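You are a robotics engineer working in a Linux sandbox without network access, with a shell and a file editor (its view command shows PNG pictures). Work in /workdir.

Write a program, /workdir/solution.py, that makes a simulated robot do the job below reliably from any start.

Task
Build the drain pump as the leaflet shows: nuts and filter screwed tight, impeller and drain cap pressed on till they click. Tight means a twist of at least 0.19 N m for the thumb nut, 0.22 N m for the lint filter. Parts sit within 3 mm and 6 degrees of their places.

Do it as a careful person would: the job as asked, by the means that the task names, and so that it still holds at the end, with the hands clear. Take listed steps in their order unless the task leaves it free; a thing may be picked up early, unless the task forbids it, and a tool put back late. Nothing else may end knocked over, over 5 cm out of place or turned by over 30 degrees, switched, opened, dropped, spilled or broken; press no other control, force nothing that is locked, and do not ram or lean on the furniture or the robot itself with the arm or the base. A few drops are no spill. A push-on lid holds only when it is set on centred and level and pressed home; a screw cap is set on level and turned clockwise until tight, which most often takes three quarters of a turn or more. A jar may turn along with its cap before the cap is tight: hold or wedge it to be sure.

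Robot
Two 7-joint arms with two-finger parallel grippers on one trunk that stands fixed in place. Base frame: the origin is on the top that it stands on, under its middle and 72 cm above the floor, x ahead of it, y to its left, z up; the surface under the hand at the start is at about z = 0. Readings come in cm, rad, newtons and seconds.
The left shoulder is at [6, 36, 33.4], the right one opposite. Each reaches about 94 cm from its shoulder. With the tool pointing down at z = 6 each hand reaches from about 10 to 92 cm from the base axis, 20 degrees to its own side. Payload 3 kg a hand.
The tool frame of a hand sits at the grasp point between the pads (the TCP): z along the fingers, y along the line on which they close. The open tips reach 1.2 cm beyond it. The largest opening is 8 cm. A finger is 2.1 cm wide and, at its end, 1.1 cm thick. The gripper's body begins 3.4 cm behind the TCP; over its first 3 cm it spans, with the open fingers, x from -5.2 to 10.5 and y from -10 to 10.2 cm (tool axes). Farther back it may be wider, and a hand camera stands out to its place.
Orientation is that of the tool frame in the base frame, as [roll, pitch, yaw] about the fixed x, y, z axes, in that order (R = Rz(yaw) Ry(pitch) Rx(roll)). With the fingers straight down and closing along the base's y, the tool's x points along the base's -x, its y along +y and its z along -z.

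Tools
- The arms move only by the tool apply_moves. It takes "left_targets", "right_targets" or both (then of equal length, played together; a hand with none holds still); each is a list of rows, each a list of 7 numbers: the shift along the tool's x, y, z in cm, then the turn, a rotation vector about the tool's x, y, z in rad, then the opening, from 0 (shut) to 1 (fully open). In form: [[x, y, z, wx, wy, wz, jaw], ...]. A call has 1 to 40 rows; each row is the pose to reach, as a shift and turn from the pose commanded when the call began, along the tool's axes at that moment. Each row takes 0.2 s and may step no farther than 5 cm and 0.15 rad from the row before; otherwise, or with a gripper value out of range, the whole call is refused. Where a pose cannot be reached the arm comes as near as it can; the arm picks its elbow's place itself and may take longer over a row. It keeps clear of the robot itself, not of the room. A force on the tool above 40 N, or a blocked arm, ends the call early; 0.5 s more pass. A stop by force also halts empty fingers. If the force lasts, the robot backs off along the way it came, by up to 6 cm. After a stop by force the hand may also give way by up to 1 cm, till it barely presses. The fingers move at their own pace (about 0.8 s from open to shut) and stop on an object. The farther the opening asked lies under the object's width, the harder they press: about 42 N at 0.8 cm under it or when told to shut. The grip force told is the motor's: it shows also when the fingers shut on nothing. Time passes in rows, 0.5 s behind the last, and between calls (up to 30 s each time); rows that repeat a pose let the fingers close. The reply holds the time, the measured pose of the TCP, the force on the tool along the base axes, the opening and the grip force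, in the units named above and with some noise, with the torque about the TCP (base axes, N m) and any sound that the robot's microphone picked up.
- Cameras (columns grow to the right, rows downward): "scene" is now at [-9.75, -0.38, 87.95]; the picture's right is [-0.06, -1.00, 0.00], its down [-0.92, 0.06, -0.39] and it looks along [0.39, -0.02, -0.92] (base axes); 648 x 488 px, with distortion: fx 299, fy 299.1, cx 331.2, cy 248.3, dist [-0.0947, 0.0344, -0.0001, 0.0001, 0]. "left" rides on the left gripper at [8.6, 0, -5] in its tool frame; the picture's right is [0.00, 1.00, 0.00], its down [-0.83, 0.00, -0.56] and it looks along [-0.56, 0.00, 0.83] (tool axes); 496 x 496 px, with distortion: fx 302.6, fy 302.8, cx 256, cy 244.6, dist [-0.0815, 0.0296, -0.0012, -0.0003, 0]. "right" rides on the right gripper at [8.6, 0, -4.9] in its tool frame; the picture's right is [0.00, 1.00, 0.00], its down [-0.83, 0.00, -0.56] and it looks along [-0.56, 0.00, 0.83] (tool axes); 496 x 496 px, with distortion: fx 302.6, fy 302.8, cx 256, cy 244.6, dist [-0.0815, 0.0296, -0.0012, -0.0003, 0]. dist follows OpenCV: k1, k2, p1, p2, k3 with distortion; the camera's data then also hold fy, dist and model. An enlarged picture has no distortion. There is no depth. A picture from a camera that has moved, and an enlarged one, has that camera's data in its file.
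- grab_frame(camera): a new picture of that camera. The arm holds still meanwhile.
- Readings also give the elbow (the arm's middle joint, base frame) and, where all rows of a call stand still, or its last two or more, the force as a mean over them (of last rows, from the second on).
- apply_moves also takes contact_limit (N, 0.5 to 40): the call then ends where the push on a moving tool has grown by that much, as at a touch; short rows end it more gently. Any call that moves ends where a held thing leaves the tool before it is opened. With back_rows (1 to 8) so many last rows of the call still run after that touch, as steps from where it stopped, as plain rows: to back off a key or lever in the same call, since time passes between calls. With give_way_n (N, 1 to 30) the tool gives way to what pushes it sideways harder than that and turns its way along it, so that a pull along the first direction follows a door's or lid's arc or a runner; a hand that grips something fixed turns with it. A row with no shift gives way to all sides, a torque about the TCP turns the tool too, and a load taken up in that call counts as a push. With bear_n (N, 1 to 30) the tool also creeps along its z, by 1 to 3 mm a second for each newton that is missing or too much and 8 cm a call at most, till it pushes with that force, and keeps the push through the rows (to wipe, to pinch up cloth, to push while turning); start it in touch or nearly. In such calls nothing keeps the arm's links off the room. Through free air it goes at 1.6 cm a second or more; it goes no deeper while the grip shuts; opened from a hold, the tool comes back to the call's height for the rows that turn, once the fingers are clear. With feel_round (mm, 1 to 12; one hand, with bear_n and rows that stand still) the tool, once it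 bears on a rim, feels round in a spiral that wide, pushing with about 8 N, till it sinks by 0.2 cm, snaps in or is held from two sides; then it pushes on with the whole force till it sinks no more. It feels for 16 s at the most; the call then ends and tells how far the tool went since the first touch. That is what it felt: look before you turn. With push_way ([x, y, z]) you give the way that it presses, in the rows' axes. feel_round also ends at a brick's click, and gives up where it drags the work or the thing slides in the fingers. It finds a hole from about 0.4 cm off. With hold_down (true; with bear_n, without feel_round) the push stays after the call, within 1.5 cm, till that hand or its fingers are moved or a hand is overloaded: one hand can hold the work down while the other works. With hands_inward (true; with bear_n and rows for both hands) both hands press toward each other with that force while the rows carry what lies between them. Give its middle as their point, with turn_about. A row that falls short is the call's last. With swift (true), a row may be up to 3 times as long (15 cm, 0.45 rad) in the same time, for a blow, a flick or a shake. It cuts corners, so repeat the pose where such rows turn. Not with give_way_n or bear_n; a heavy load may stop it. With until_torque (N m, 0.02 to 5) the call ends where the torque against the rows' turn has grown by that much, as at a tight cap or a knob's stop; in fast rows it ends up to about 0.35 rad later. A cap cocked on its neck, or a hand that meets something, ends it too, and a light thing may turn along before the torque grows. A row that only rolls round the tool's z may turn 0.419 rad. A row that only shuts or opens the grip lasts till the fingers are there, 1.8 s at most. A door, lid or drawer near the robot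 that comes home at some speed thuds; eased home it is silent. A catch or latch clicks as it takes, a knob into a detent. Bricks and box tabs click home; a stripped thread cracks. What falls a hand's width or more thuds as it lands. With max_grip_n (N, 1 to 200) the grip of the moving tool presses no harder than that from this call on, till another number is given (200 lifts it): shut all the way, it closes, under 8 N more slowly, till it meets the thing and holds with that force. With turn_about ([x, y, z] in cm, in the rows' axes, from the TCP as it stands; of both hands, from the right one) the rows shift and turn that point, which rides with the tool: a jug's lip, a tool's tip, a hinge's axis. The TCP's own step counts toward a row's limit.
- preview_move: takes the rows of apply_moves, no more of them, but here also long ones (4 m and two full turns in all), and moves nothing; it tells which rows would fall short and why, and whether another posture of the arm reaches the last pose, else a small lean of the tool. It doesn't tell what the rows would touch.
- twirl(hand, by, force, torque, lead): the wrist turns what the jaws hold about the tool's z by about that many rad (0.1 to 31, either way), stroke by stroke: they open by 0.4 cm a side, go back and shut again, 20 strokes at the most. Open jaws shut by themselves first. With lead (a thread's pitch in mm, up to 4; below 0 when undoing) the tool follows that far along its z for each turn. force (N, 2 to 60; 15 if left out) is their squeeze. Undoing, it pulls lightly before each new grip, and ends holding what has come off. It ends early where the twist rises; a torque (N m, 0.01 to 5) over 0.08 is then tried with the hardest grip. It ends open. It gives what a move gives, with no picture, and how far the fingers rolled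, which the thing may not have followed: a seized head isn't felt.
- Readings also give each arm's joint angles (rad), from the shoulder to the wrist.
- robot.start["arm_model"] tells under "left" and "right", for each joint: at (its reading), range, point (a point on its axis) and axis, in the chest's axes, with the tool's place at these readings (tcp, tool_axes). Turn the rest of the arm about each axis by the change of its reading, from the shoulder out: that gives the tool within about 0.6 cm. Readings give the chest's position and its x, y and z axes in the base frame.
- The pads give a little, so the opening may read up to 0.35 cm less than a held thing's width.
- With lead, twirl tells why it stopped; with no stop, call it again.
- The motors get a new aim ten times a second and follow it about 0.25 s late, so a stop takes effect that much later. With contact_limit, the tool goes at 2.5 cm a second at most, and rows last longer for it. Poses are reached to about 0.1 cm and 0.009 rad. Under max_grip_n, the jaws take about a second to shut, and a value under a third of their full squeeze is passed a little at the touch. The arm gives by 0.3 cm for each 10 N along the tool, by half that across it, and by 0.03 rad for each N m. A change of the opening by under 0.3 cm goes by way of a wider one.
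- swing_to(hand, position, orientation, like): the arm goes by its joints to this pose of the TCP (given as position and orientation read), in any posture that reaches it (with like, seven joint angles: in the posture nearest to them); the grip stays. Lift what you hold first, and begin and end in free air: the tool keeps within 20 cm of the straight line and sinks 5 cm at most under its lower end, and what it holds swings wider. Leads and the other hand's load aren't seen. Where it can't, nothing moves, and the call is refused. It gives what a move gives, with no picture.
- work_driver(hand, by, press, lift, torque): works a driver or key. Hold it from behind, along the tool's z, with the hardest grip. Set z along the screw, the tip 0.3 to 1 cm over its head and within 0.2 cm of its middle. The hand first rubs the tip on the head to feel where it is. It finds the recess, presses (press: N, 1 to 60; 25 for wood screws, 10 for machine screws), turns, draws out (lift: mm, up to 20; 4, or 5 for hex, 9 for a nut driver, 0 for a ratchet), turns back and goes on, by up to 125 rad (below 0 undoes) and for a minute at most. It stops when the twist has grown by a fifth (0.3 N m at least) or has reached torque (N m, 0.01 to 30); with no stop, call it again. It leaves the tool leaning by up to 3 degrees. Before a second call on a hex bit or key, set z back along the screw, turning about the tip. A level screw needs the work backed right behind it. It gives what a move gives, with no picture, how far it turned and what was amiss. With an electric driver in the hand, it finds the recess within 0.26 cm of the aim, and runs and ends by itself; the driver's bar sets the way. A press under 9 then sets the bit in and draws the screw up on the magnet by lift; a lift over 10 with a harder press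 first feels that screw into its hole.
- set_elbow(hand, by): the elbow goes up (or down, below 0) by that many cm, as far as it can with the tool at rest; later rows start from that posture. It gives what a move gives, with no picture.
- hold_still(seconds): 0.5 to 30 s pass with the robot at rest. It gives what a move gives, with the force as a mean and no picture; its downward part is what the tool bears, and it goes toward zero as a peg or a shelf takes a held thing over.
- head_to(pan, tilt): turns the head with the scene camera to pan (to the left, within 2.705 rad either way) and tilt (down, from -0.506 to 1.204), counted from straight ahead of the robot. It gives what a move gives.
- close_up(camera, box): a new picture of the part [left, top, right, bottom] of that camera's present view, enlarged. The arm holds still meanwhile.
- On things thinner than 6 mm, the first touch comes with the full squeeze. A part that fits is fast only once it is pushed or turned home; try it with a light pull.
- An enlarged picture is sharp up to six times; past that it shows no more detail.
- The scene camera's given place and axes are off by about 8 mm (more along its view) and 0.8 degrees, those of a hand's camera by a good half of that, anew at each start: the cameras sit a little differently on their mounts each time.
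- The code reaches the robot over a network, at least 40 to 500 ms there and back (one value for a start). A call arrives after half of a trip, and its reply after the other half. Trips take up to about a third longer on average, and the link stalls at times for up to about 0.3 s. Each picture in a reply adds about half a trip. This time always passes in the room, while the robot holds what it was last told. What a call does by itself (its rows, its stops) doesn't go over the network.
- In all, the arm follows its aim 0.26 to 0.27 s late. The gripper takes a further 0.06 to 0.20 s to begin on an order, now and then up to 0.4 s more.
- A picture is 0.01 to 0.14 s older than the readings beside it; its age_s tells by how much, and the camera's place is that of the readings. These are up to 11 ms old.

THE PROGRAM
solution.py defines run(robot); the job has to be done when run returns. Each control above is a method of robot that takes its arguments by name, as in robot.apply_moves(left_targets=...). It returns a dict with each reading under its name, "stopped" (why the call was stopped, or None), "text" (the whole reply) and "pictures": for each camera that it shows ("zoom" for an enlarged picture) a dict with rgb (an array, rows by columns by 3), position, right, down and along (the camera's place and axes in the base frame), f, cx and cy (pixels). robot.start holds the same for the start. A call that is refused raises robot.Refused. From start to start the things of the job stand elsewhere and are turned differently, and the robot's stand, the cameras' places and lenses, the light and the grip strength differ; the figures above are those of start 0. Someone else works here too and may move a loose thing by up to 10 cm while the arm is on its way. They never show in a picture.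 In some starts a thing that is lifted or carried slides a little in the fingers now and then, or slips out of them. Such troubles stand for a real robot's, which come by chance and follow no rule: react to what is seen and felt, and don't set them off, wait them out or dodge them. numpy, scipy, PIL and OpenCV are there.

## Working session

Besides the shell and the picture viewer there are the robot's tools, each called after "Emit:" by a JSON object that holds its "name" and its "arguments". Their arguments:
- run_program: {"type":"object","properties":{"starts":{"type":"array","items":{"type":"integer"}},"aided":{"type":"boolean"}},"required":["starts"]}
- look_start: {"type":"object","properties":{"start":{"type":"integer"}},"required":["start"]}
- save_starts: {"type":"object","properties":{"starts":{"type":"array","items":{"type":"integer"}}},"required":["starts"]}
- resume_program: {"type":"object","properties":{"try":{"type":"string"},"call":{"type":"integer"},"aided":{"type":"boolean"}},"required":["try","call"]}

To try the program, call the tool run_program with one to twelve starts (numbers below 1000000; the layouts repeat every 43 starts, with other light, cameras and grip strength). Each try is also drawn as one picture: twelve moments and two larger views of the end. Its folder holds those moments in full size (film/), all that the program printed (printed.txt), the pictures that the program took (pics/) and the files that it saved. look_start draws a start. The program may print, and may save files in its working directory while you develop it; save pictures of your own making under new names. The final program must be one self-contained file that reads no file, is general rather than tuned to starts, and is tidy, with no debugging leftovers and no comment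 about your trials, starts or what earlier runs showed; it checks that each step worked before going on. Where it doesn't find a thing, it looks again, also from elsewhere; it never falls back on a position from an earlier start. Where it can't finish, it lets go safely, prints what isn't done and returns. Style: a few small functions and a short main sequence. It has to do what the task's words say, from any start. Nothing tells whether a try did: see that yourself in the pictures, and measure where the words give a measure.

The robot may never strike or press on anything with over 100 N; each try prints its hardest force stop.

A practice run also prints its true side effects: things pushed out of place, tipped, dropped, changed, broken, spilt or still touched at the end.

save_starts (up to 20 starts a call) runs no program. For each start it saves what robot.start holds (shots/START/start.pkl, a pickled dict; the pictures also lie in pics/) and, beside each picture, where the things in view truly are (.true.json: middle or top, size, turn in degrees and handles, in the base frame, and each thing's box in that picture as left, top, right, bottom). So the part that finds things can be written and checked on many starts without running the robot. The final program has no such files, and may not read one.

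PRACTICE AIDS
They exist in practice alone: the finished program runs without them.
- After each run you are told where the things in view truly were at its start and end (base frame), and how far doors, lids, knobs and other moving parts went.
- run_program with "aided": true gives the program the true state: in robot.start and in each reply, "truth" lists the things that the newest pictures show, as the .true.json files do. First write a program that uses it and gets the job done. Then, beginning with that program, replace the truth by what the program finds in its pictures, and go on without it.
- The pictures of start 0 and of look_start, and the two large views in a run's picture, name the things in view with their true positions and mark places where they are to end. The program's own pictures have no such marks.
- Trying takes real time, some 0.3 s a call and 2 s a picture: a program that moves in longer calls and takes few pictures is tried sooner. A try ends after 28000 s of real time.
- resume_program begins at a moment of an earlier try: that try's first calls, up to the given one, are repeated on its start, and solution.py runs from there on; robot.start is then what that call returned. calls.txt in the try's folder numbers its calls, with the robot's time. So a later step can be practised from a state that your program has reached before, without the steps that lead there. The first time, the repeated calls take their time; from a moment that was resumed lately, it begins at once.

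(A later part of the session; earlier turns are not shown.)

View /tmp/m.png

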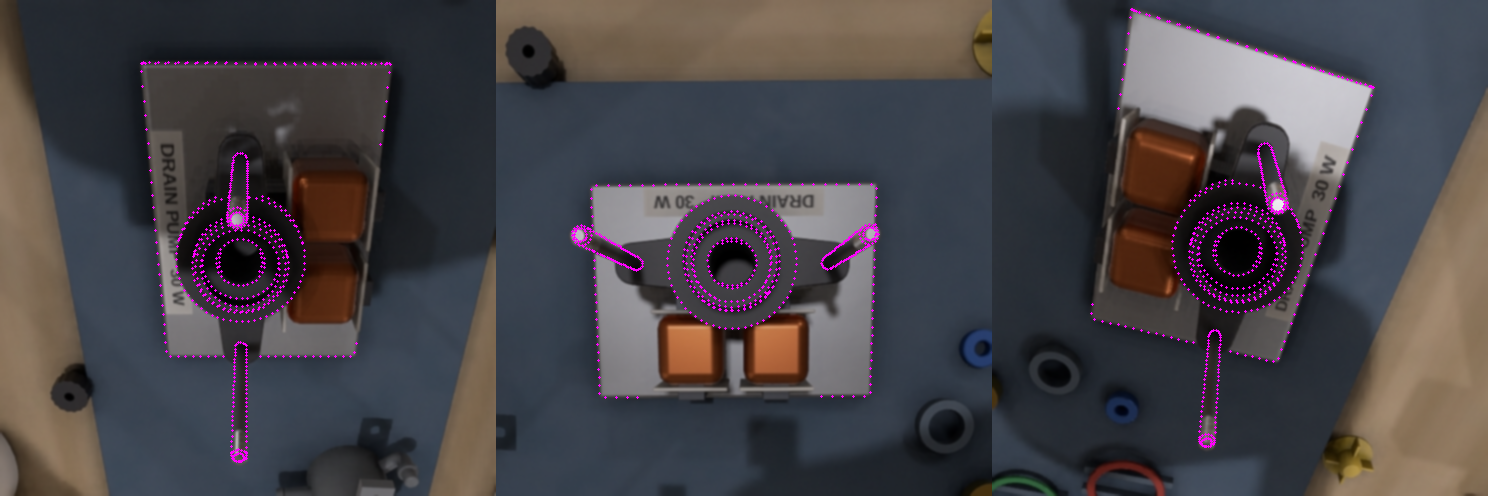

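```bash
cd /workdir; ls; wc -l src/*.py; cat mk.sh; cat src/e_sight.py
```

```text
exp
fk.sh
log.pkl
mk.sh
pics
runs
shots
solution.py
src
src_029
src_030
src_032
src_033
src_035
src_037
start0
   77 src/a_base.py
  176 src/b_shapes.py
  119 src/c_arm.py
   94 src/d_room.py
  186 src/e_sight.py
   72 src/f_parts.py
  143 src/g_cell.py
  236 src/h_find.py
  270 src/i_handle.py
  211 src/j_fit.py
   71 src/k_main.py
 1655 total
#!/bin/sh
# mk.sh [files between the source and the dev harness]
cd /workdir; cat src/[a-y]_*.py "$@" exp/dev.py > solution.py

# ---------------------------------------------------------------- seeing

class Camera:
    """A camera, with the error of its mount as far as that is known."""

    def __init__(self, robot, name, arm=None):
        self.robot, self.name, self.arm, self.error = robot, name, arm, np.eye(4)
        self.lens = robot.start["pictures"][name]
        self.mount = inv(arm.tool) @ picture_pose(self.lens) if arm else picture_pose(self.lens)

    def aim(self, pan):
        """Turns the head down at the table."""
        self.robot.head_to(pan=pan, tilt=1.166)
        self.mount = picture_pose(self.robot.grab_frame(camera=self.name)["pictures"][self.name])

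    def look(self, point, radius):
        """An enlarged picture of what lies within the radius of a point."""
        lens, size = self.lens, np.array(self.lens["rgb"].shape[1::-1])
        local = carry(inv(self.arm.tool @ self.mount if self.arm else self.mount), np.array([point]))[0]
        ray = local[:2] / local[2]
        middle = ray * (1 + lens["dist"][0] * min(ray @ ray, 1)) * lens["f"] + (lens["cx"], lens["cy"])
        half = size / 2 * np.clip(2 * radius * lens["f"] / local[2] / size.min(), 1 / 6, 1)
        middle = np.clip(middle, half, size - half)
        reply = self.robot.close_up(camera=self.name, box=np.r_[middle - half, middle + half].astype(int).tolist())
        return View(reply["pictures"]["zoom"], self)


def picture_pose(picture):
    return pose(picture["position"], rotvec(np.column_stack([picture[key] for key in ("right", "down", "along")])))


class View:
    """A picture, the place it was taken from, and the fingers that show in it."""

    def __init__(self, picture, camera):
        self.camera, self.told = camera, picture_pose(picture)
        self.f, self.middle = picture["f"], np.array([picture["cx"], picture["cy"]])
        self.rgb = cv2.GaussianBlur(picture["rgb"].astype(np.float32), (0, 0), 1.)
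        self.tone = 16 * np.sqrt(self.rgb + 4)
        self.size = np.array(self.rgb.shape[1::-1])
        self.screens = moved(fingers(camera.arm.gap), camera.arm.tool) if camera.arm else []

    @property
    def place(self):
        return self.told @ self.camera.error

    def pixels(self, points):
        local = carry(inv(self.place), points)
        return local[..., :2] / local[..., 2:] * self.f + self.middle

    def shows(self, points):
        pixels = self.pixels(points)
        return ((pixels > 3) & (pixels < self.size - 4)).all(-1)

    def colours(self, points):
        pixels = self.pixels(points)
        return np.log(lookup(self.rgb, pixels[..., 1], pixels[..., 0]) + 4)

    def ground(self, pixels, height):
        """Where the rays through some pixels meet a level plane."""
        rays = np.insert((pixels - self.middle) / self.f, 2, 1, axis=-1) @ self.place[:3, :3].T
        return self.place[:3, 3] + rays * (height - self.place[2, 3]) / rays[..., 2:]

    def outline(self, shape, place, others=()):
        """The edges of a shape that show: their points in its frame, their pixels and their normals."""
        eye = self.place[:3, 3]
        edges = np.vstack([body.edges(carry(inv(place), eye[None])[0]) for body in shape])
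        points, pixels = carry(place, edges[:, 0]), self.pixels(carry(place, edges[:, 0]))
        shown = self.shows(points)
        for body in shape:
            shown[shown] = ~body.hides(edges[shown, 0], carry(inv(place), eye[None])[0])
        for body in [*others, *self.screens]:
            shown[shown] = ~body.hides(points[shown], eye)
        along = unit(self.pixels(carry(place, edges[:, 0] + .01 * edges[:, 1])) - pixels)
        return edges[shown, 0], pixels[shown], along[shown, ::-1] * (1, -1)

    def steps(self, pixels, normals, reach):
        """How far along each normal the nearest good edge lies, and how strong it is."""
        ticks = np.arange(-np.ceil(reach) - 1, np.ceil(reach) + 1.1, .5)
        spots = pixels[:, None] + normals[:, None] * ticks[:, None]
        profile = sum(cv2.remap(self.tone, (spots + side * normals[:, None, ::-1] * (1, -1)).astype(np.float32), None,
                                cv2.INTER_LINEAR, borderMode=cv2.BORDER_REPLICATE) for side in (-2, 0, 2)) / 3
        slope = norm(profile[:, 2:] - profile[:, :-2])
        left, here, right = slope[:, :-2], slope[:, 1:-1], slope[:, 2:]
        merit = ((here > left) & (here >= right)) * np.minimum(here, 12) * np.exp(-(ticks[2:-2] / reach) ** 2)
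        best = np.arange(len(pixels)), merit.argmax(1)
        offset = ticks[2:-2][best[1]] + (left - right)[best] / np.minimum(4 * (left + right - 2 * here)[best], -1e-6)
        return np.clip(offset, -reach - 1, reach + 1), np.where(merit[best] > 0, here[best], 0)

    def grain(self, scale, low, high):
        """The edge direction in a window, as its doubled angle, at a scale of so many cells a pixel."""
        frame = np.array([[scale, 0, -low[0] * scale], [0, scale, -low[1] * scale]])
        window = cv2.warpAffine(cv2.GaussianBlur(self.tone, (0, 0), .4 / scale), frame,
                                tuple(((high - low) * scale).astype(int)), borderMode=cv2.BORDER_REPLICATE)
        slope = cv2.Sobel(window, -1, 1, 0, scale=.25) + 1j * cv2.Sobel(window, -1, 0, 1, scale=.25)
        doubled = (slope ** 2).sum(2) / ((abs(slope) ** 2).sum(2) + 30)
        return cv2.GaussianBlur(np.dstack([doubled.real, doubled.imag]).astype(np.float32), (0, 0), .8)


def match(view, shape, places, reach, others=()):
    """Slides the shape in each of some places over the picture; gives the places where it fits best first."""
    middle = skin(shape).mean(0)
    radius = norm(skin(shape) - middle).max()
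    centres = carry(np.array(places), middle[None])[:, 0]
    per_cm = view.f / carry(inv(view.place), centres)[:, 2].mean()
    scale, spots = min(1, (9 + 20 / radius) / per_cm), view.pixels(centres)
    half, slide = int(1.3 * radius * per_cm * scale), int(reach * per_cm * scale) + 1
    low = spots.min(0) - (half + slide + 1) / scale
    grain = view.grain(scale, low, spots.max(0) + (half + slide + 3) / scale)
    found = []
    for place, centre, spot in zip(places, centres, spots):
        _, pixels, normals = view.outline(shape, place, others)
        cell = np.round((spot - low) * scale).astype(int)
        cells = np.clip(np.round((pixels - low) * scale).astype(int) - cell + half, 0, 2 * half)
        pattern = np.zeros((2 * half + 1, 2 * half + 1, 2), np.float32)
        pattern[cells[:, 1], cells[:, 0]] = np.c_[normals[:, 0] ** 2 - normals[:, 1] ** 2, 2 * normals.prod(1)]
        x, y = cell - half - slide
        window = grain[y:y + 2 * (half + slide) + 1, x:x + 2 * (half + slide) + 1]
        _, score, _, best = cv2.minMaxLoc(cv2.matchTemplate(window, pattern, cv2.TM_CCORR))
        moved = view.ground(spot + (np.array(best) - slide) / scale, centre[2]) - centre
        found.append((score / (norm(pattern).sum() + 20), pose(moved) @ place))
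    return [place for _, place in sorted(found, key=lambda entry: -entry[0])]


def refine(views, shape, place, play, others=(), reach=.25, camera=None, axes=np.eye(4)):
    """Fits the shape's edges to the pictures; gives its place and the share of its edges that were seen.

    play: how far it may be off along and about the axes.  With a camera, its mount is fitted too.
    """
    play = np.r_[play, [.5, .5, .8, .012, .012, .012] if camera else []] + 1e-9
    start, error, middle = place, camera and camera.error, carry(place, skin(shape).mean(0)[None])[0]
    frame = pose(middle, rotvec(axes))

    def apply(change):
        if camera:
            camera.error = error @ pose(change[6:9], change[9:])
        return frame @ pose(change[:3], change[3:6]) @ inv(frame) @ start

    def misses(change, seen):
        trial = apply(change)
        return np.concatenate([((view.pixels(carry(trial, points)) - pixels) * normals).sum(1) / span
                               for view, points, pixels, normals, span in seen])

    change = np.zeros(len(play))
    for within in reach * np.array([1, .7, .5, .35, .25, .2]):
        place, seen, strength = apply(change), [], []
        for view in views:
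            points, pixels, normals = view.outline(shape, place, others)
            span = max(1.5, within * view.f / norm(view.place[:3, 3] - middle))
            if len(points) > 12:
                offsets, strong = view.steps(pixels, normals, span)
                seen.append((view, points, pixels + normals * offsets[:, None], normals, span))
                strength.append(np.clip((strong - 1) / 4, 0, 1))
        if not seen:
            return start, 0.
        miss, strength = misses(change, seen), np.concatenate(strength)
        slope = np.array([misses(change + 1e-4 * step, seen) - miss for step in np.eye(len(play))]).T * 1e4
        step = 0 * change
        for _ in range(6):
            weight = strength / (1 + (4 * (miss + slope @ step)) ** 2)
            normal = slope.T @ (slope * weight[:, None]) + np.diag(play ** -2)
            step = -np.linalg.solve(normal, slope.T @ (weight * miss) + change / play ** 2)
        change = change + step
    return apply(change), (strength / (1 + (2 * (miss + slope @ step)) ** 4)).sum() / (len(miss) + 5)


def calibrate(views, motor):
    """Finds the motor, and the error of the camera's mount, from pictures of it taken from several sides."""
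    camera, others = views[0].camera, moved(COILS, motor)
    rough = [match(view, MOTOR, [motor @ spin(yaw) for yaw in range(-6, 7, 2)], 3, others)[0] for view in views]
    marks = np.array([[0, 0, 7], [0, ROD, 15], [0, -ROD, 15], [7, 8, 1], [7, -8, 1], [-5, 8, 1], [-5, -8, 1]])
    aims = [view.pixels(carry(refine([view], MOTOR, place, [1, 1, 1, .02, .02, .03], moved(COILS, place), reach=.5)[0], marks))
            for view, place in zip(views, rough)]

    def misses(x):
        camera.error = pose(x[3:6], x[6:])
        place = shift(*x[:2]) @ motor @ spin(x[2])
        return np.concatenate([(view.pixels(carry(place, marks)) - aim).ravel() for view, aim in zip(views, aims)] + [
            x[3:] / [.2, .2, .3, .005, .005, .005]])

    best = optimize.least_squares(misses, np.zeros(9), loss="soft_l1").x
    misses(best)
    motor = shift(*best[:2]) @ motor @ spin(best[2])
    return refine(views, MOTOR, motor, [.3, .3, 0, 0, 0, .02], moved(COILS, motor), .3, camera)
```

```bash
cd /workdir; cat src/a_base.py src/b_shapes.py; cat exp/dev.py; cat exp/rv.py
```

```text
"""Builds the drain pump as its leaflet shows.  Lengths are in cm, poses are 4 x 4 matrices."""
from contextlib import contextmanager, suppress
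from copy import copy
from dataclasses import dataclass
from itertools import product

import cv2
import numpy as np
from scipy import ndimage, optimize
from scipy.spatial.transform import Rotation

UP = np.array([0., 0., 1.])
PITCHES = (-28, 48)           # how far the hand can lean while its fingertips are at the table
NUT_TWIST, FILTER_TWIST = .26, .3         # N m, safely over the 0.19 and 0.22 that count as tight


class Trouble(Exception):
    """A step did not work out."""


class Missing(Exception):
    """A part cannot be found at all."""


# ---------------------------------------------------------------- poses

def pose(position=(0, 0, 0), rotvec=(0, 0, 0)):
    matrix = np.eye(4)
    matrix[:3, :3] = Rotation.from_rotvec(np.array(rotvec, float)).as_matrix()
    matrix[:3, 3] = position
    return matrix


def shift(x=0., y=0., z=0.):
    return pose((x, y, z))


def spin(degrees):
    return pose(rotvec=(0, 0, np.radians(degrees)))


def tip(degrees):
    return pose(rotvec=(0, np.radians(degrees), 0))


def hand_down(yaw, pitch=0):
    """Fingers down, the camera's side toward yaw; a positive pitch raises the camera."""
    return spin(yaw) @ pose(rotvec=(np.pi, 0, 0)) @ tip(pitch)


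def inv(matrix):
    return np.linalg.inv(matrix)


def carry(matrix, points):
    return points @ np.swapaxes(matrix[..., :3, :3], -1, -2) + matrix[..., None, :3, 3]


def rotvec(matrix):
    return Rotation.from_matrix(matrix[..., :3, :3]).as_rotvec()


def norm(vectors):
    return np.linalg.norm(vectors, axis=-1)


def unit(vectors):
    return vectors / (norm(vectors)[..., None] + 1e-12)


def angle(a, b):
    return np.degrees(np.arccos(np.clip(unit(np.asarray(a)) @ unit(np.asarray(b)), -1, 1)))


def heading(vector):
    return np.degrees(np.arctan2(vector[1], vector[0]))


# ---------------------------------------------------------------- shapes

class Body:
    """What all solids have: a place, a box around them, and points on their skin."""

    def moved(self, matrix):
        body = copy(self)
        body.place, body.skin = matrix @ self.place, carry(matrix, self.skin)
        return body

    def crossing(self, points, eye):
        """The rays from the points to the eye, and where they enter and leave the box."""
        local = carry(inv(self.place), np.vstack([points, eye]))
        start, way = local[:-1], unit(local[-1] - local[:-1]) + 1e-9
        ends = (self.low + .015 - start) / way, (self.high - .015 - start) / way
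        return start, way, np.minimum(*ends).max(1).clip(.05), np.maximum(*ends).min(1).clip(None, norm(eye - points))


class Turned(Body):
    """A body of revolution, given by its closed outline of (radius, height) corners."""
    GRAIN = .01

    def __init__(self, outline, place=np.eye(4), smooth=()):
        self.outline, self.place = np.array(outline, float), place
        (radius, top), foot = self.outline.max(0), self.outline[:, 1].min()
        self.low, self.high = np.array([-radius, -radius, foot]), np.array([radius, radius, top])
        self.corner = np.array([0, foot]) - 3 * self.GRAIN
        cells = np.round((self.outline - self.corner) / self.GRAIN).astype(np.int32)
        section = cv2.fillPoly(np.zeros(cells.max(0)[::-1] + 4, np.uint8), [cells], 1)
        section[:, :3] = section[:, 3:4]
        self.section = cv2.erode(section, np.ones((5, 5))) > 0
        self.sides = list(zip(self.outline, np.roll(self.outline, -1, 0)))
        rims = [(index, self.circle(*corner)) for index, corner in enumerate(self.outline) if corner[0] > 0]
        self.rims = np.vstack([rim for _, rim in rims])
        corners = np.concatenate([[index] * len(rim) for index, rim in rims])
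        normals = (np.roll(self.outline, -1, 0) - self.outline)[:, ::-1] * (1, -1)
        self.faces = normals[[corners - 1, corners]]
        self.sharp = ~np.isin(corners, smooth)
        self.skin = carry(place, np.vstack([self.circle(*corner)[:, 0] for a, b in self.sides
                                            for corner in np.linspace(a, b, int(norm(b - a) / .3) + 2)]))

    @staticmethod
    def circle(radius, height):
        around = np.linspace(0, 2 * np.pi, int(12 + 16 * radius), endpoint=False)
        cos, sin, flat = np.cos(around), np.sin(around), 0 * around
        return np.stack([np.c_[radius * cos, radius * sin, flat + height], np.c_[-sin, cos, flat]], 1)

    def edges(self, eye):
        """Points and directions of the rims, and of the flanks as seen from the eye."""
        x, y, z = carry(inv(self.place), eye[None])[0]
        sight = (x, y, z) - self.rims[:, 0]
        facing = (self.faces * np.c_[(sight[:, :2] * unit(self.rims[:, 0, :2])).sum(1), sight[:, 2]]).sum(2)
        found = [self.rims[self.sharp | (facing.prod(0) < 0)]]
        for (r0, z0), (r1, z1) in self.sides:
            if z1 - z0 > .25 and r0 > 0:
                grazing = (r0 + (r1 - r0) * (z - z0) / (z1 - z0)) / (np.hypot(x, y) + 1e-6)
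                for side in (1, -1) if abs(grazing) < 1 else ():
                    around = np.arctan2(y, x) + side * np.arccos(grazing)
                    ends = [(r * np.cos(around), r * np.sin(around), h) for r, h in ((r0, z0), (r1, z1))]
                    found.append(line(*np.array(ends)))
        return placed(self.place, np.vstack(found))

    def hides(self, points, eye):
        start, way, enter, leave = self.crossing(points, eye)
        hit = leave > enter
        along = enter[hit, None] + (leave - enter)[hit, None] * np.linspace(0, 1, 26) ** 1.5
        x, y, z = start[hit].T[..., None] + way[hit].T[..., None] * along
        hit[hit] = lookup(self.section, (z - self.corner[1]) / self.GRAIN, (np.hypot(x, y) - self.corner[0]) / self.GRAIN).any(1)
        return hit


class Block(Body):
    """A box between two corners."""

    def __init__(self, low, high, place=np.eye(4), step=.3):
        self.low, self.high, self.place = np.minimum(low, high), np.maximum(low, high), place
        corners = np.stack(np.meshgrid(*zip(self.low, self.high)), -1).reshape(-1, 3)
        self.lines = np.vstack([line(a, b) for a in corners for b in corners if (a < b).sum() == 1 > (a > b).sum()])
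        ticks = [np.linspace(a, b, int((b - a) / step) + 2) for a, b in zip(self.low, self.high)]
        grid = np.stack(np.meshgrid(*ticks), -1).reshape(-1, 3)
        self.skin = carry(place, grid[((grid == self.low) | (grid == self.high)).any(1)])

    def edges(self, eye):
        return placed(self.place, self.lines)

    def hides(self, points, eye):
        _, _, enter, leave = self.crossing(points, eye)
        return leave > enter


def line(start, end):
    count = int(min(norm(end - start) / .3, 24)) + 1
    points = start + (end - start) * ((np.arange(count) + .5) / count)[:, None]
    return np.stack([points, np.tile(unit(end - start), (count, 1))], 1)


def placed(matrix, edges):
    return np.stack([carry(matrix, edges[:, 0]), edges[:, 1] @ matrix[:3, :3].T], 1)


def lookup(table, row, column):
    return table[np.clip(row + .5, 0, len(table) - 1).astype(int), np.clip(column + .5, 0, table.shape[1] - 1).astype(int)]


def skin(shape):
    return np.vstack([body.skin for body in shape])


def moved(shape, matrix):
    return [body.moved(matrix) for body in shape]


def ball(centre, radius):
    heights = np.linspace(-1, 1, 400)
    around, girth = 2.4 * np.arange(400), np.sqrt(1 - heights ** 2)
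    return centre + radius * np.c_[girth * np.cos(around), girth * np.sin(around), heights]


def pipe(azimuth, height, radius, length):
    return Turned([(radius - .22, 2.4), (radius, 2.4), (radius, length - .5), (radius + .1, length - .5),
                   (radius, length), (radius - .22, length)], shift(z=height) @ spin(azimuth) @ tip(90), (0, 1, 2))


def washer(bore, radius, height, bevel=.08):
    return [Turned([(bore + bevel, 0), (radius - bevel, 0), (radius, bevel), (radius, height - bevel), (radius - bevel, height),
                    (bore + bevel, height), (bore, height - bevel), (bore, bevel)], smooth=range(8))]


def fingers(gap):
    return [Block((-1.02, side * gap / 2, -.6), (1.02, side * (gap / 2 + 1.45), 1.2)) for side in (1, -1)] + [
        Block((-1.05, side * (gap / 2 + .3), -3.4), (1.05, side * (gap / 2 + 2.65), -.6)) for side in (1, -1)]


def hand_points(step):
    """Points on the right hand without its fingers, in the tool frame; the left one is its mirror image."""
    boxes = ((-3.15, -10.2, -10), (3.15, 10.2, -3.4)), ((-5.2, -1.6, -8.5), (-3, 1.6, -4.5)), ((3, -.7, -10), (8.5, .7, -7.4))
    camera = Block((-1.15, -1.15, -2.45), (1.15, 1.15, 0), shift(8.6, 0, -5) @ tip(-34), step)
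    bulges = np.vstack([ball((0, 5.45, -7.95), 5.65), ball((0, -5.4, -8.25), 5.25)])[::round(step ** 2)]
    return np.vstack([bulges, skin([camera] + [Block(*corners, step=step) for corners in boxes])])


def finger_points(gap):
    return np.vstack([body.lines[:, 0] for body in fingers(gap)])


# Each shape has its z along its axis and its origin in the middle of its foot.
ROD, NIPPLE = 4.6, np.array([-3.31, -3.31, 3.35])
MOTOR = [Turned([(1.045, 3), (1.5, 3), (1.5, 5.4), (3.1, 5.4), (3.1, 6.2), (2.25, 6.2), (2.25, 6.95), (2.1, 7.1),
                 (1.85, 7.1), (1.85, 6.2), (1.16, 6.2), (1.045, 6.08)], smooth=(0, 1, 2, 3)),
         Block((-4.8, -8, 0), (7.2, 8, 1))] + [
    Turned([(0, 6.2), (.3, 6.2), (.3, 15.2), (.2, 15.32), (0, 15.32)], shift(y=y), (1,)) for y in (ROD, -ROD)]
COILS = [Block((2.8, -4.4, 1), (6.6, 4.4, 6)), Block((-2.4, -2.8, 1), (2.8, 2.8, 5.4)), Block((-.9, -5.4, 5.4), (.9, 5.4, 6.15))]
BOARD = [Block((-10.5, -31, -1), (14.5, 31, 0), step=.24)]
RAILS = [Block((x - 3.25, y + side - .3, 0), (x + 3.25, y + side + .3, .8), step=.2)
         for x, y in ((3, 21.5), (10.4, 25)) for side in (1.1, -1.1)]
CUP = [Turned([(1.05, 0), (1.5, 0), (1.5, 1), (1.05, 1)], shift(9.1, 12.45))]
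LEAFLET = [Block((0, -21, 0), (.1, 21, 28.2), shift(-9.65) @ tip(20), .24)]
ROTOR = [Turned([(0, 0), (.81, 0), (.96, .15), (.96, 3.2), (.4, 3.2), (.4, 6.88), (.3, 6.98), (0, 6.98)])]
BEARING = [Turned([(.55, 0), (.89, 0), (.99, .1), (.99, .6), (1.4, .6), (1.4, 1.6), (.44, 1.6), (.44, .13)])]
SEAL = [Turned([(.53, 0), (1.02, 0), (1.1, .08), (1.1, .83), (1.02, .91), (.53, .91), (.445, .83), (.445, .08)])]
IMPELLER = [Turned([(.5, 0), (1.9, 0), (1.9, .2), (.85, .25), (.85, 1.6), (.6, 1.9), (0, 1.9), (0, 1.5), (.4, 1.5), (.4, .1)],
                   smooth=(3, 4, 8))] + [Block((.85, -.1, .2), (1.87, .1, 1.3), spin(a)) for a in (0, 90, 180, 270)]
RINGS = RED_RING, GREEN_RING = washer(2.33, 2.9, .4), washer(2.45, 2.9, .4)
HOUSING = [Turned([(2.3, 0), (2.9, 0), (2.9, 7.5), (2.25, 7.5), (2.25, 7.97), (2.1, 8.12), (2.1, 7.1), (2.3, 7.1)], smooth=(4, 7)),
           pipe(132, 4.03, 1.45, 5.66), pipe(9.6, 2.38, 1.05, 5.25),
           Turned([(0, -1.4), (.48, -1.4), (.48, -.25), (.7, -.25), (.7, 0), (.48, 0), (.48, .9), (.38, 1), (0, 1)],
                  pose(NIPPLE), (1,))] + [
    body for side in (1, -1) for body in (Block((-1, side * 2.7, 6.7), (1, side * 5.6, 7.48)),
                                          Turned([(.38, 7.49), (.39, 7.5)], shift(y=side * ROD), (1,)))]
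NUT = [Turned([(.34, 0), (.74, 0), (.74, 1.2), (1.21, 1.2), (1.21, 2.4), (.34, 2.4)])]
FILTER = [Turned([(0, 0), (1.85, 0), (1.85, 3.69), (2.9, 3.69), (2.9, 4.6), (2.75, 4.75), (0, 4.75)]),
          Block((-2.18, -.62, 4.75), (2.18, .62, 7.19))]
CAP = [Turned([(.53, 0), (.89, 0), (.89, 1.7), (.72, 2), (0, 2), (0, 1.5), (.5, 1.5)], smooth=(2, 6))]
HAND, HAND_OUTLINE, WRIST = hand_points(.9), hand_points(2.6), ball(0, 7.2)[:200]



# ---- dev only: logs every call and reply, checkpoints, resume
import pickle as _pk, time as _tm, traceback as _tb, base64 as _b64, zlib as _zl, builtins as _bi
class _Log:
    def __init__(s,robot):
        s._r=robot; s.clock=0; s.start=robot.start; s.Refused=robot.Refused; s.n=0; s.reading=robot.start
        if _RESUME:
            s.start=dict(_RESUME['start']); s.start['pictures']={k:dict(v,rgb=np.zeros((488,648,3) if k=='scene' else (496,496,3),np.uint8)) for k,v in s.start['pictures'].items()}; s.n=_RESUME['n']; s.reading=_RESUME['reading']
        s.log=[('start',{},s._strip(s.start))]
    def _strip(s,r):
        r=dict(r)
        if 'pictures' in r: r['pictures']={k:{a:b for a,b in v.items() if a!='rgb'} for k,v in r['pictures'].items()}
        return r
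    def __getattr__(s,n):
        def call(**kw):
            if s.clock>LIMIT: raise TimeoutError
            try: r=getattr(s._r,n)(**kw)
            except s.Refused as e: s.n+=1; s.log.append((n,kw,{'refused':str(e)})); raise
            s.n+=1; s.log.append((n,kw,s._strip(r))); s.last=r
            if 'clock' in r: s.clock=r['clock']; s.reading=s._strip(r)
            return r
        return call
    def note(s,*a): s.log.append(('note',a,{}))
_RESUME=_pk.loads(_zl.decompress(_b64.b64decode(_STATE))) if '_STATE' in globals() else None
def _state(cell):
    return dict(n=cell.robot.n,reading=cell.robot.reading,motor=cell.motor,board=cell.board,leaflet=cell.leaflet,arm=cell.arm and cell.arm.side,
        parts=[(p.place,p.mounted,p.lost) for p in cell.parts],errors=[c.error for c in[*cell.cameras.values(),cell.scene]],mounts=[c.mount for c in[*cell.cameras.values(),cell.scene]],openings=[a.opening for a in cell.arms],
        held=cell.held and cell.parts.index(cell.held),in_hand=cell.in_hand)
def _restore(cell,S):
    cell.motor,cell.board,cell.leaflet,cell.in_hand=S['motor'],S['board'],S['leaflet'],S['in_hand']; cell.held=None if S['held'] is None else cell.parts[S['held']]
    for p,(a,b,c) in zip(cell.parts,S['parts']): p.place,p.mounted,p.lost=a,b,c
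    for c,e,m in zip([*cell.cameras.values(),cell.scene],S['errors'],S['mounts']): c.error,c.mount=e,m
    for a,o in zip(cell.arms,S['openings']):
        a.opening=o; a.read(S['reading'])
        if a.side==S['arm']: cell.arm=a
def checkpoint(cell,name): cell.robot.note('state',name,_state(cell)); print('#',cell.robot.n,name,'t',cell.robot.clock)
def rel(cell,P):
    Q=inv(cell.motor)@P; return '%s t%.1f'%(Q[:3,3],angle(Q[:3,2],UP))
def why(r): return (r['stopped'] or '')[:200].split('): ')[-1].split('; the comm')[0][:60]
SKIP=globals().get('SKIP',()); GO_ON=globals().get('GO_ON',True); LIMIT=globals().get('LIMIT',3200)
_out=[]
def print(*a,end='\n'):
    _out.append((str(_LG[0].n) if _LG and (not _out or _out[-1].endswith('\n')) else '')+' '+' '.join(map(str,a))+end)
    if a and str(a[0])[0] not in ' #sg' or str(a[:1])[2:7]=='start': _bi.print(_LG[0].n if _LG else '',*a,end=end)
_LG=[]; _BAD=[]
_prepare,_install,_run=prepare,install,run
def prepare(cell):
    if _RESUME: _restore(cell,_RESUME)
    else: _prepare(cell)
def install(cell,part):
    if part.name not in SKIP and (not part.mounted or part.name=='left nut' and not cell.parts[8].mounted) and part.name not in _BAD:
        checkpoint(cell,part.name)
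        try: _install(cell,part)
        except Missing as e:
            if not GO_ON: raise
            print('FAILED',e); cell.held=None; _BAD.append(part.name)
def run(robot):
    np.set_printoptions(precision=2,suppress=True,linewidth=170)
    lg=_Log(robot); t=_tm.time(); _LG.append(lg); _BAD.clear()
    try: _run(lg)
    except Exception: print(_tb.format_exc()[-500:])
    _pk.dump(lg.log,open('log.pkl','wb')); print('calls',lg.n,'clock',lg.clock,'real',round(_tm.time()-t),'cpu',round(_tm.process_time())); open('out.txt','w').write(''.join(_out))
"""replay helper: cell,view=load(RUN,call) ; view(call) gives the View of the picture taken at that call"""
import sys,pickle,glob,numpy as np,os,time
from PIL import Image
G={}; exec(compile(open('/workdir/solution.py').read(),'solution.py','exec'),G)
g=type('g',(),{})(); g.__dict__=G
np.set_printoptions(precision=2,suppress=True,linewidth=170)
def load(run,call):
    d=glob.glob(f'/workdir/runs/{run}*')[0]; A=pickle.load(open(d+'/log.pkl','rb')); L=[e for e in A[1:] if e[0]!='note']
    files=sorted(glob.glob(d+'/pics/*.png'),key=lambda f:int(f.split('/')[-1].split('_')[0])); files=[f for f in files if not f.split('/')[-1].startswith('000')]
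    F=dict(zip([i+1 for i,e in enumerate(L) if e[2].get('pictures')],files))
    S=[a[2] for n,a,r in A if n=='note' and a[0]=='state' and a[2]['n']<=call][-1]
    class R: start=dict(A[0][2]); Refused=Exception
    R.start['pictures']={k:dict(v,rgb=np.zeros((488,648,3) if k=='scene' else (496,496,3),np.uint8)) for k,v in R.start['pictures'].items()}
    cell=g.Cell(R); g._restore(cell,S)
    def at(c):
        r=[e[2] for e in L[:c] if 'clock' in e[2]][-1]
        for a in cell.arms: a.read(r)
    def view(c):
        c=max(k for k in F if k<=c); at(c); n,kw,r=L[c-1]
        cam=[x for x in [*cell.cameras.values(),cell.scene] if x.name==kw['camera']][0]
        return g.View(dict(r['pictures']['zoom'],rgb=np.array(Image.open(F[c]).convert('RGB'))),cam)
    at(call); view.at=at; view.log=L
    return cell,view
def draw(v,shape,place,others=(),name='/tmp/d.png'):
    im=np.clip(v.rgb,0,255).astype(np.uint8).copy()
    for p in v.outline(shape,place,others)[1]: g.cv2.circle(im,tuple(int(x) for x in p),1,(255,0,255),-1)
    Image.fromarray(im).save(name); return name
```

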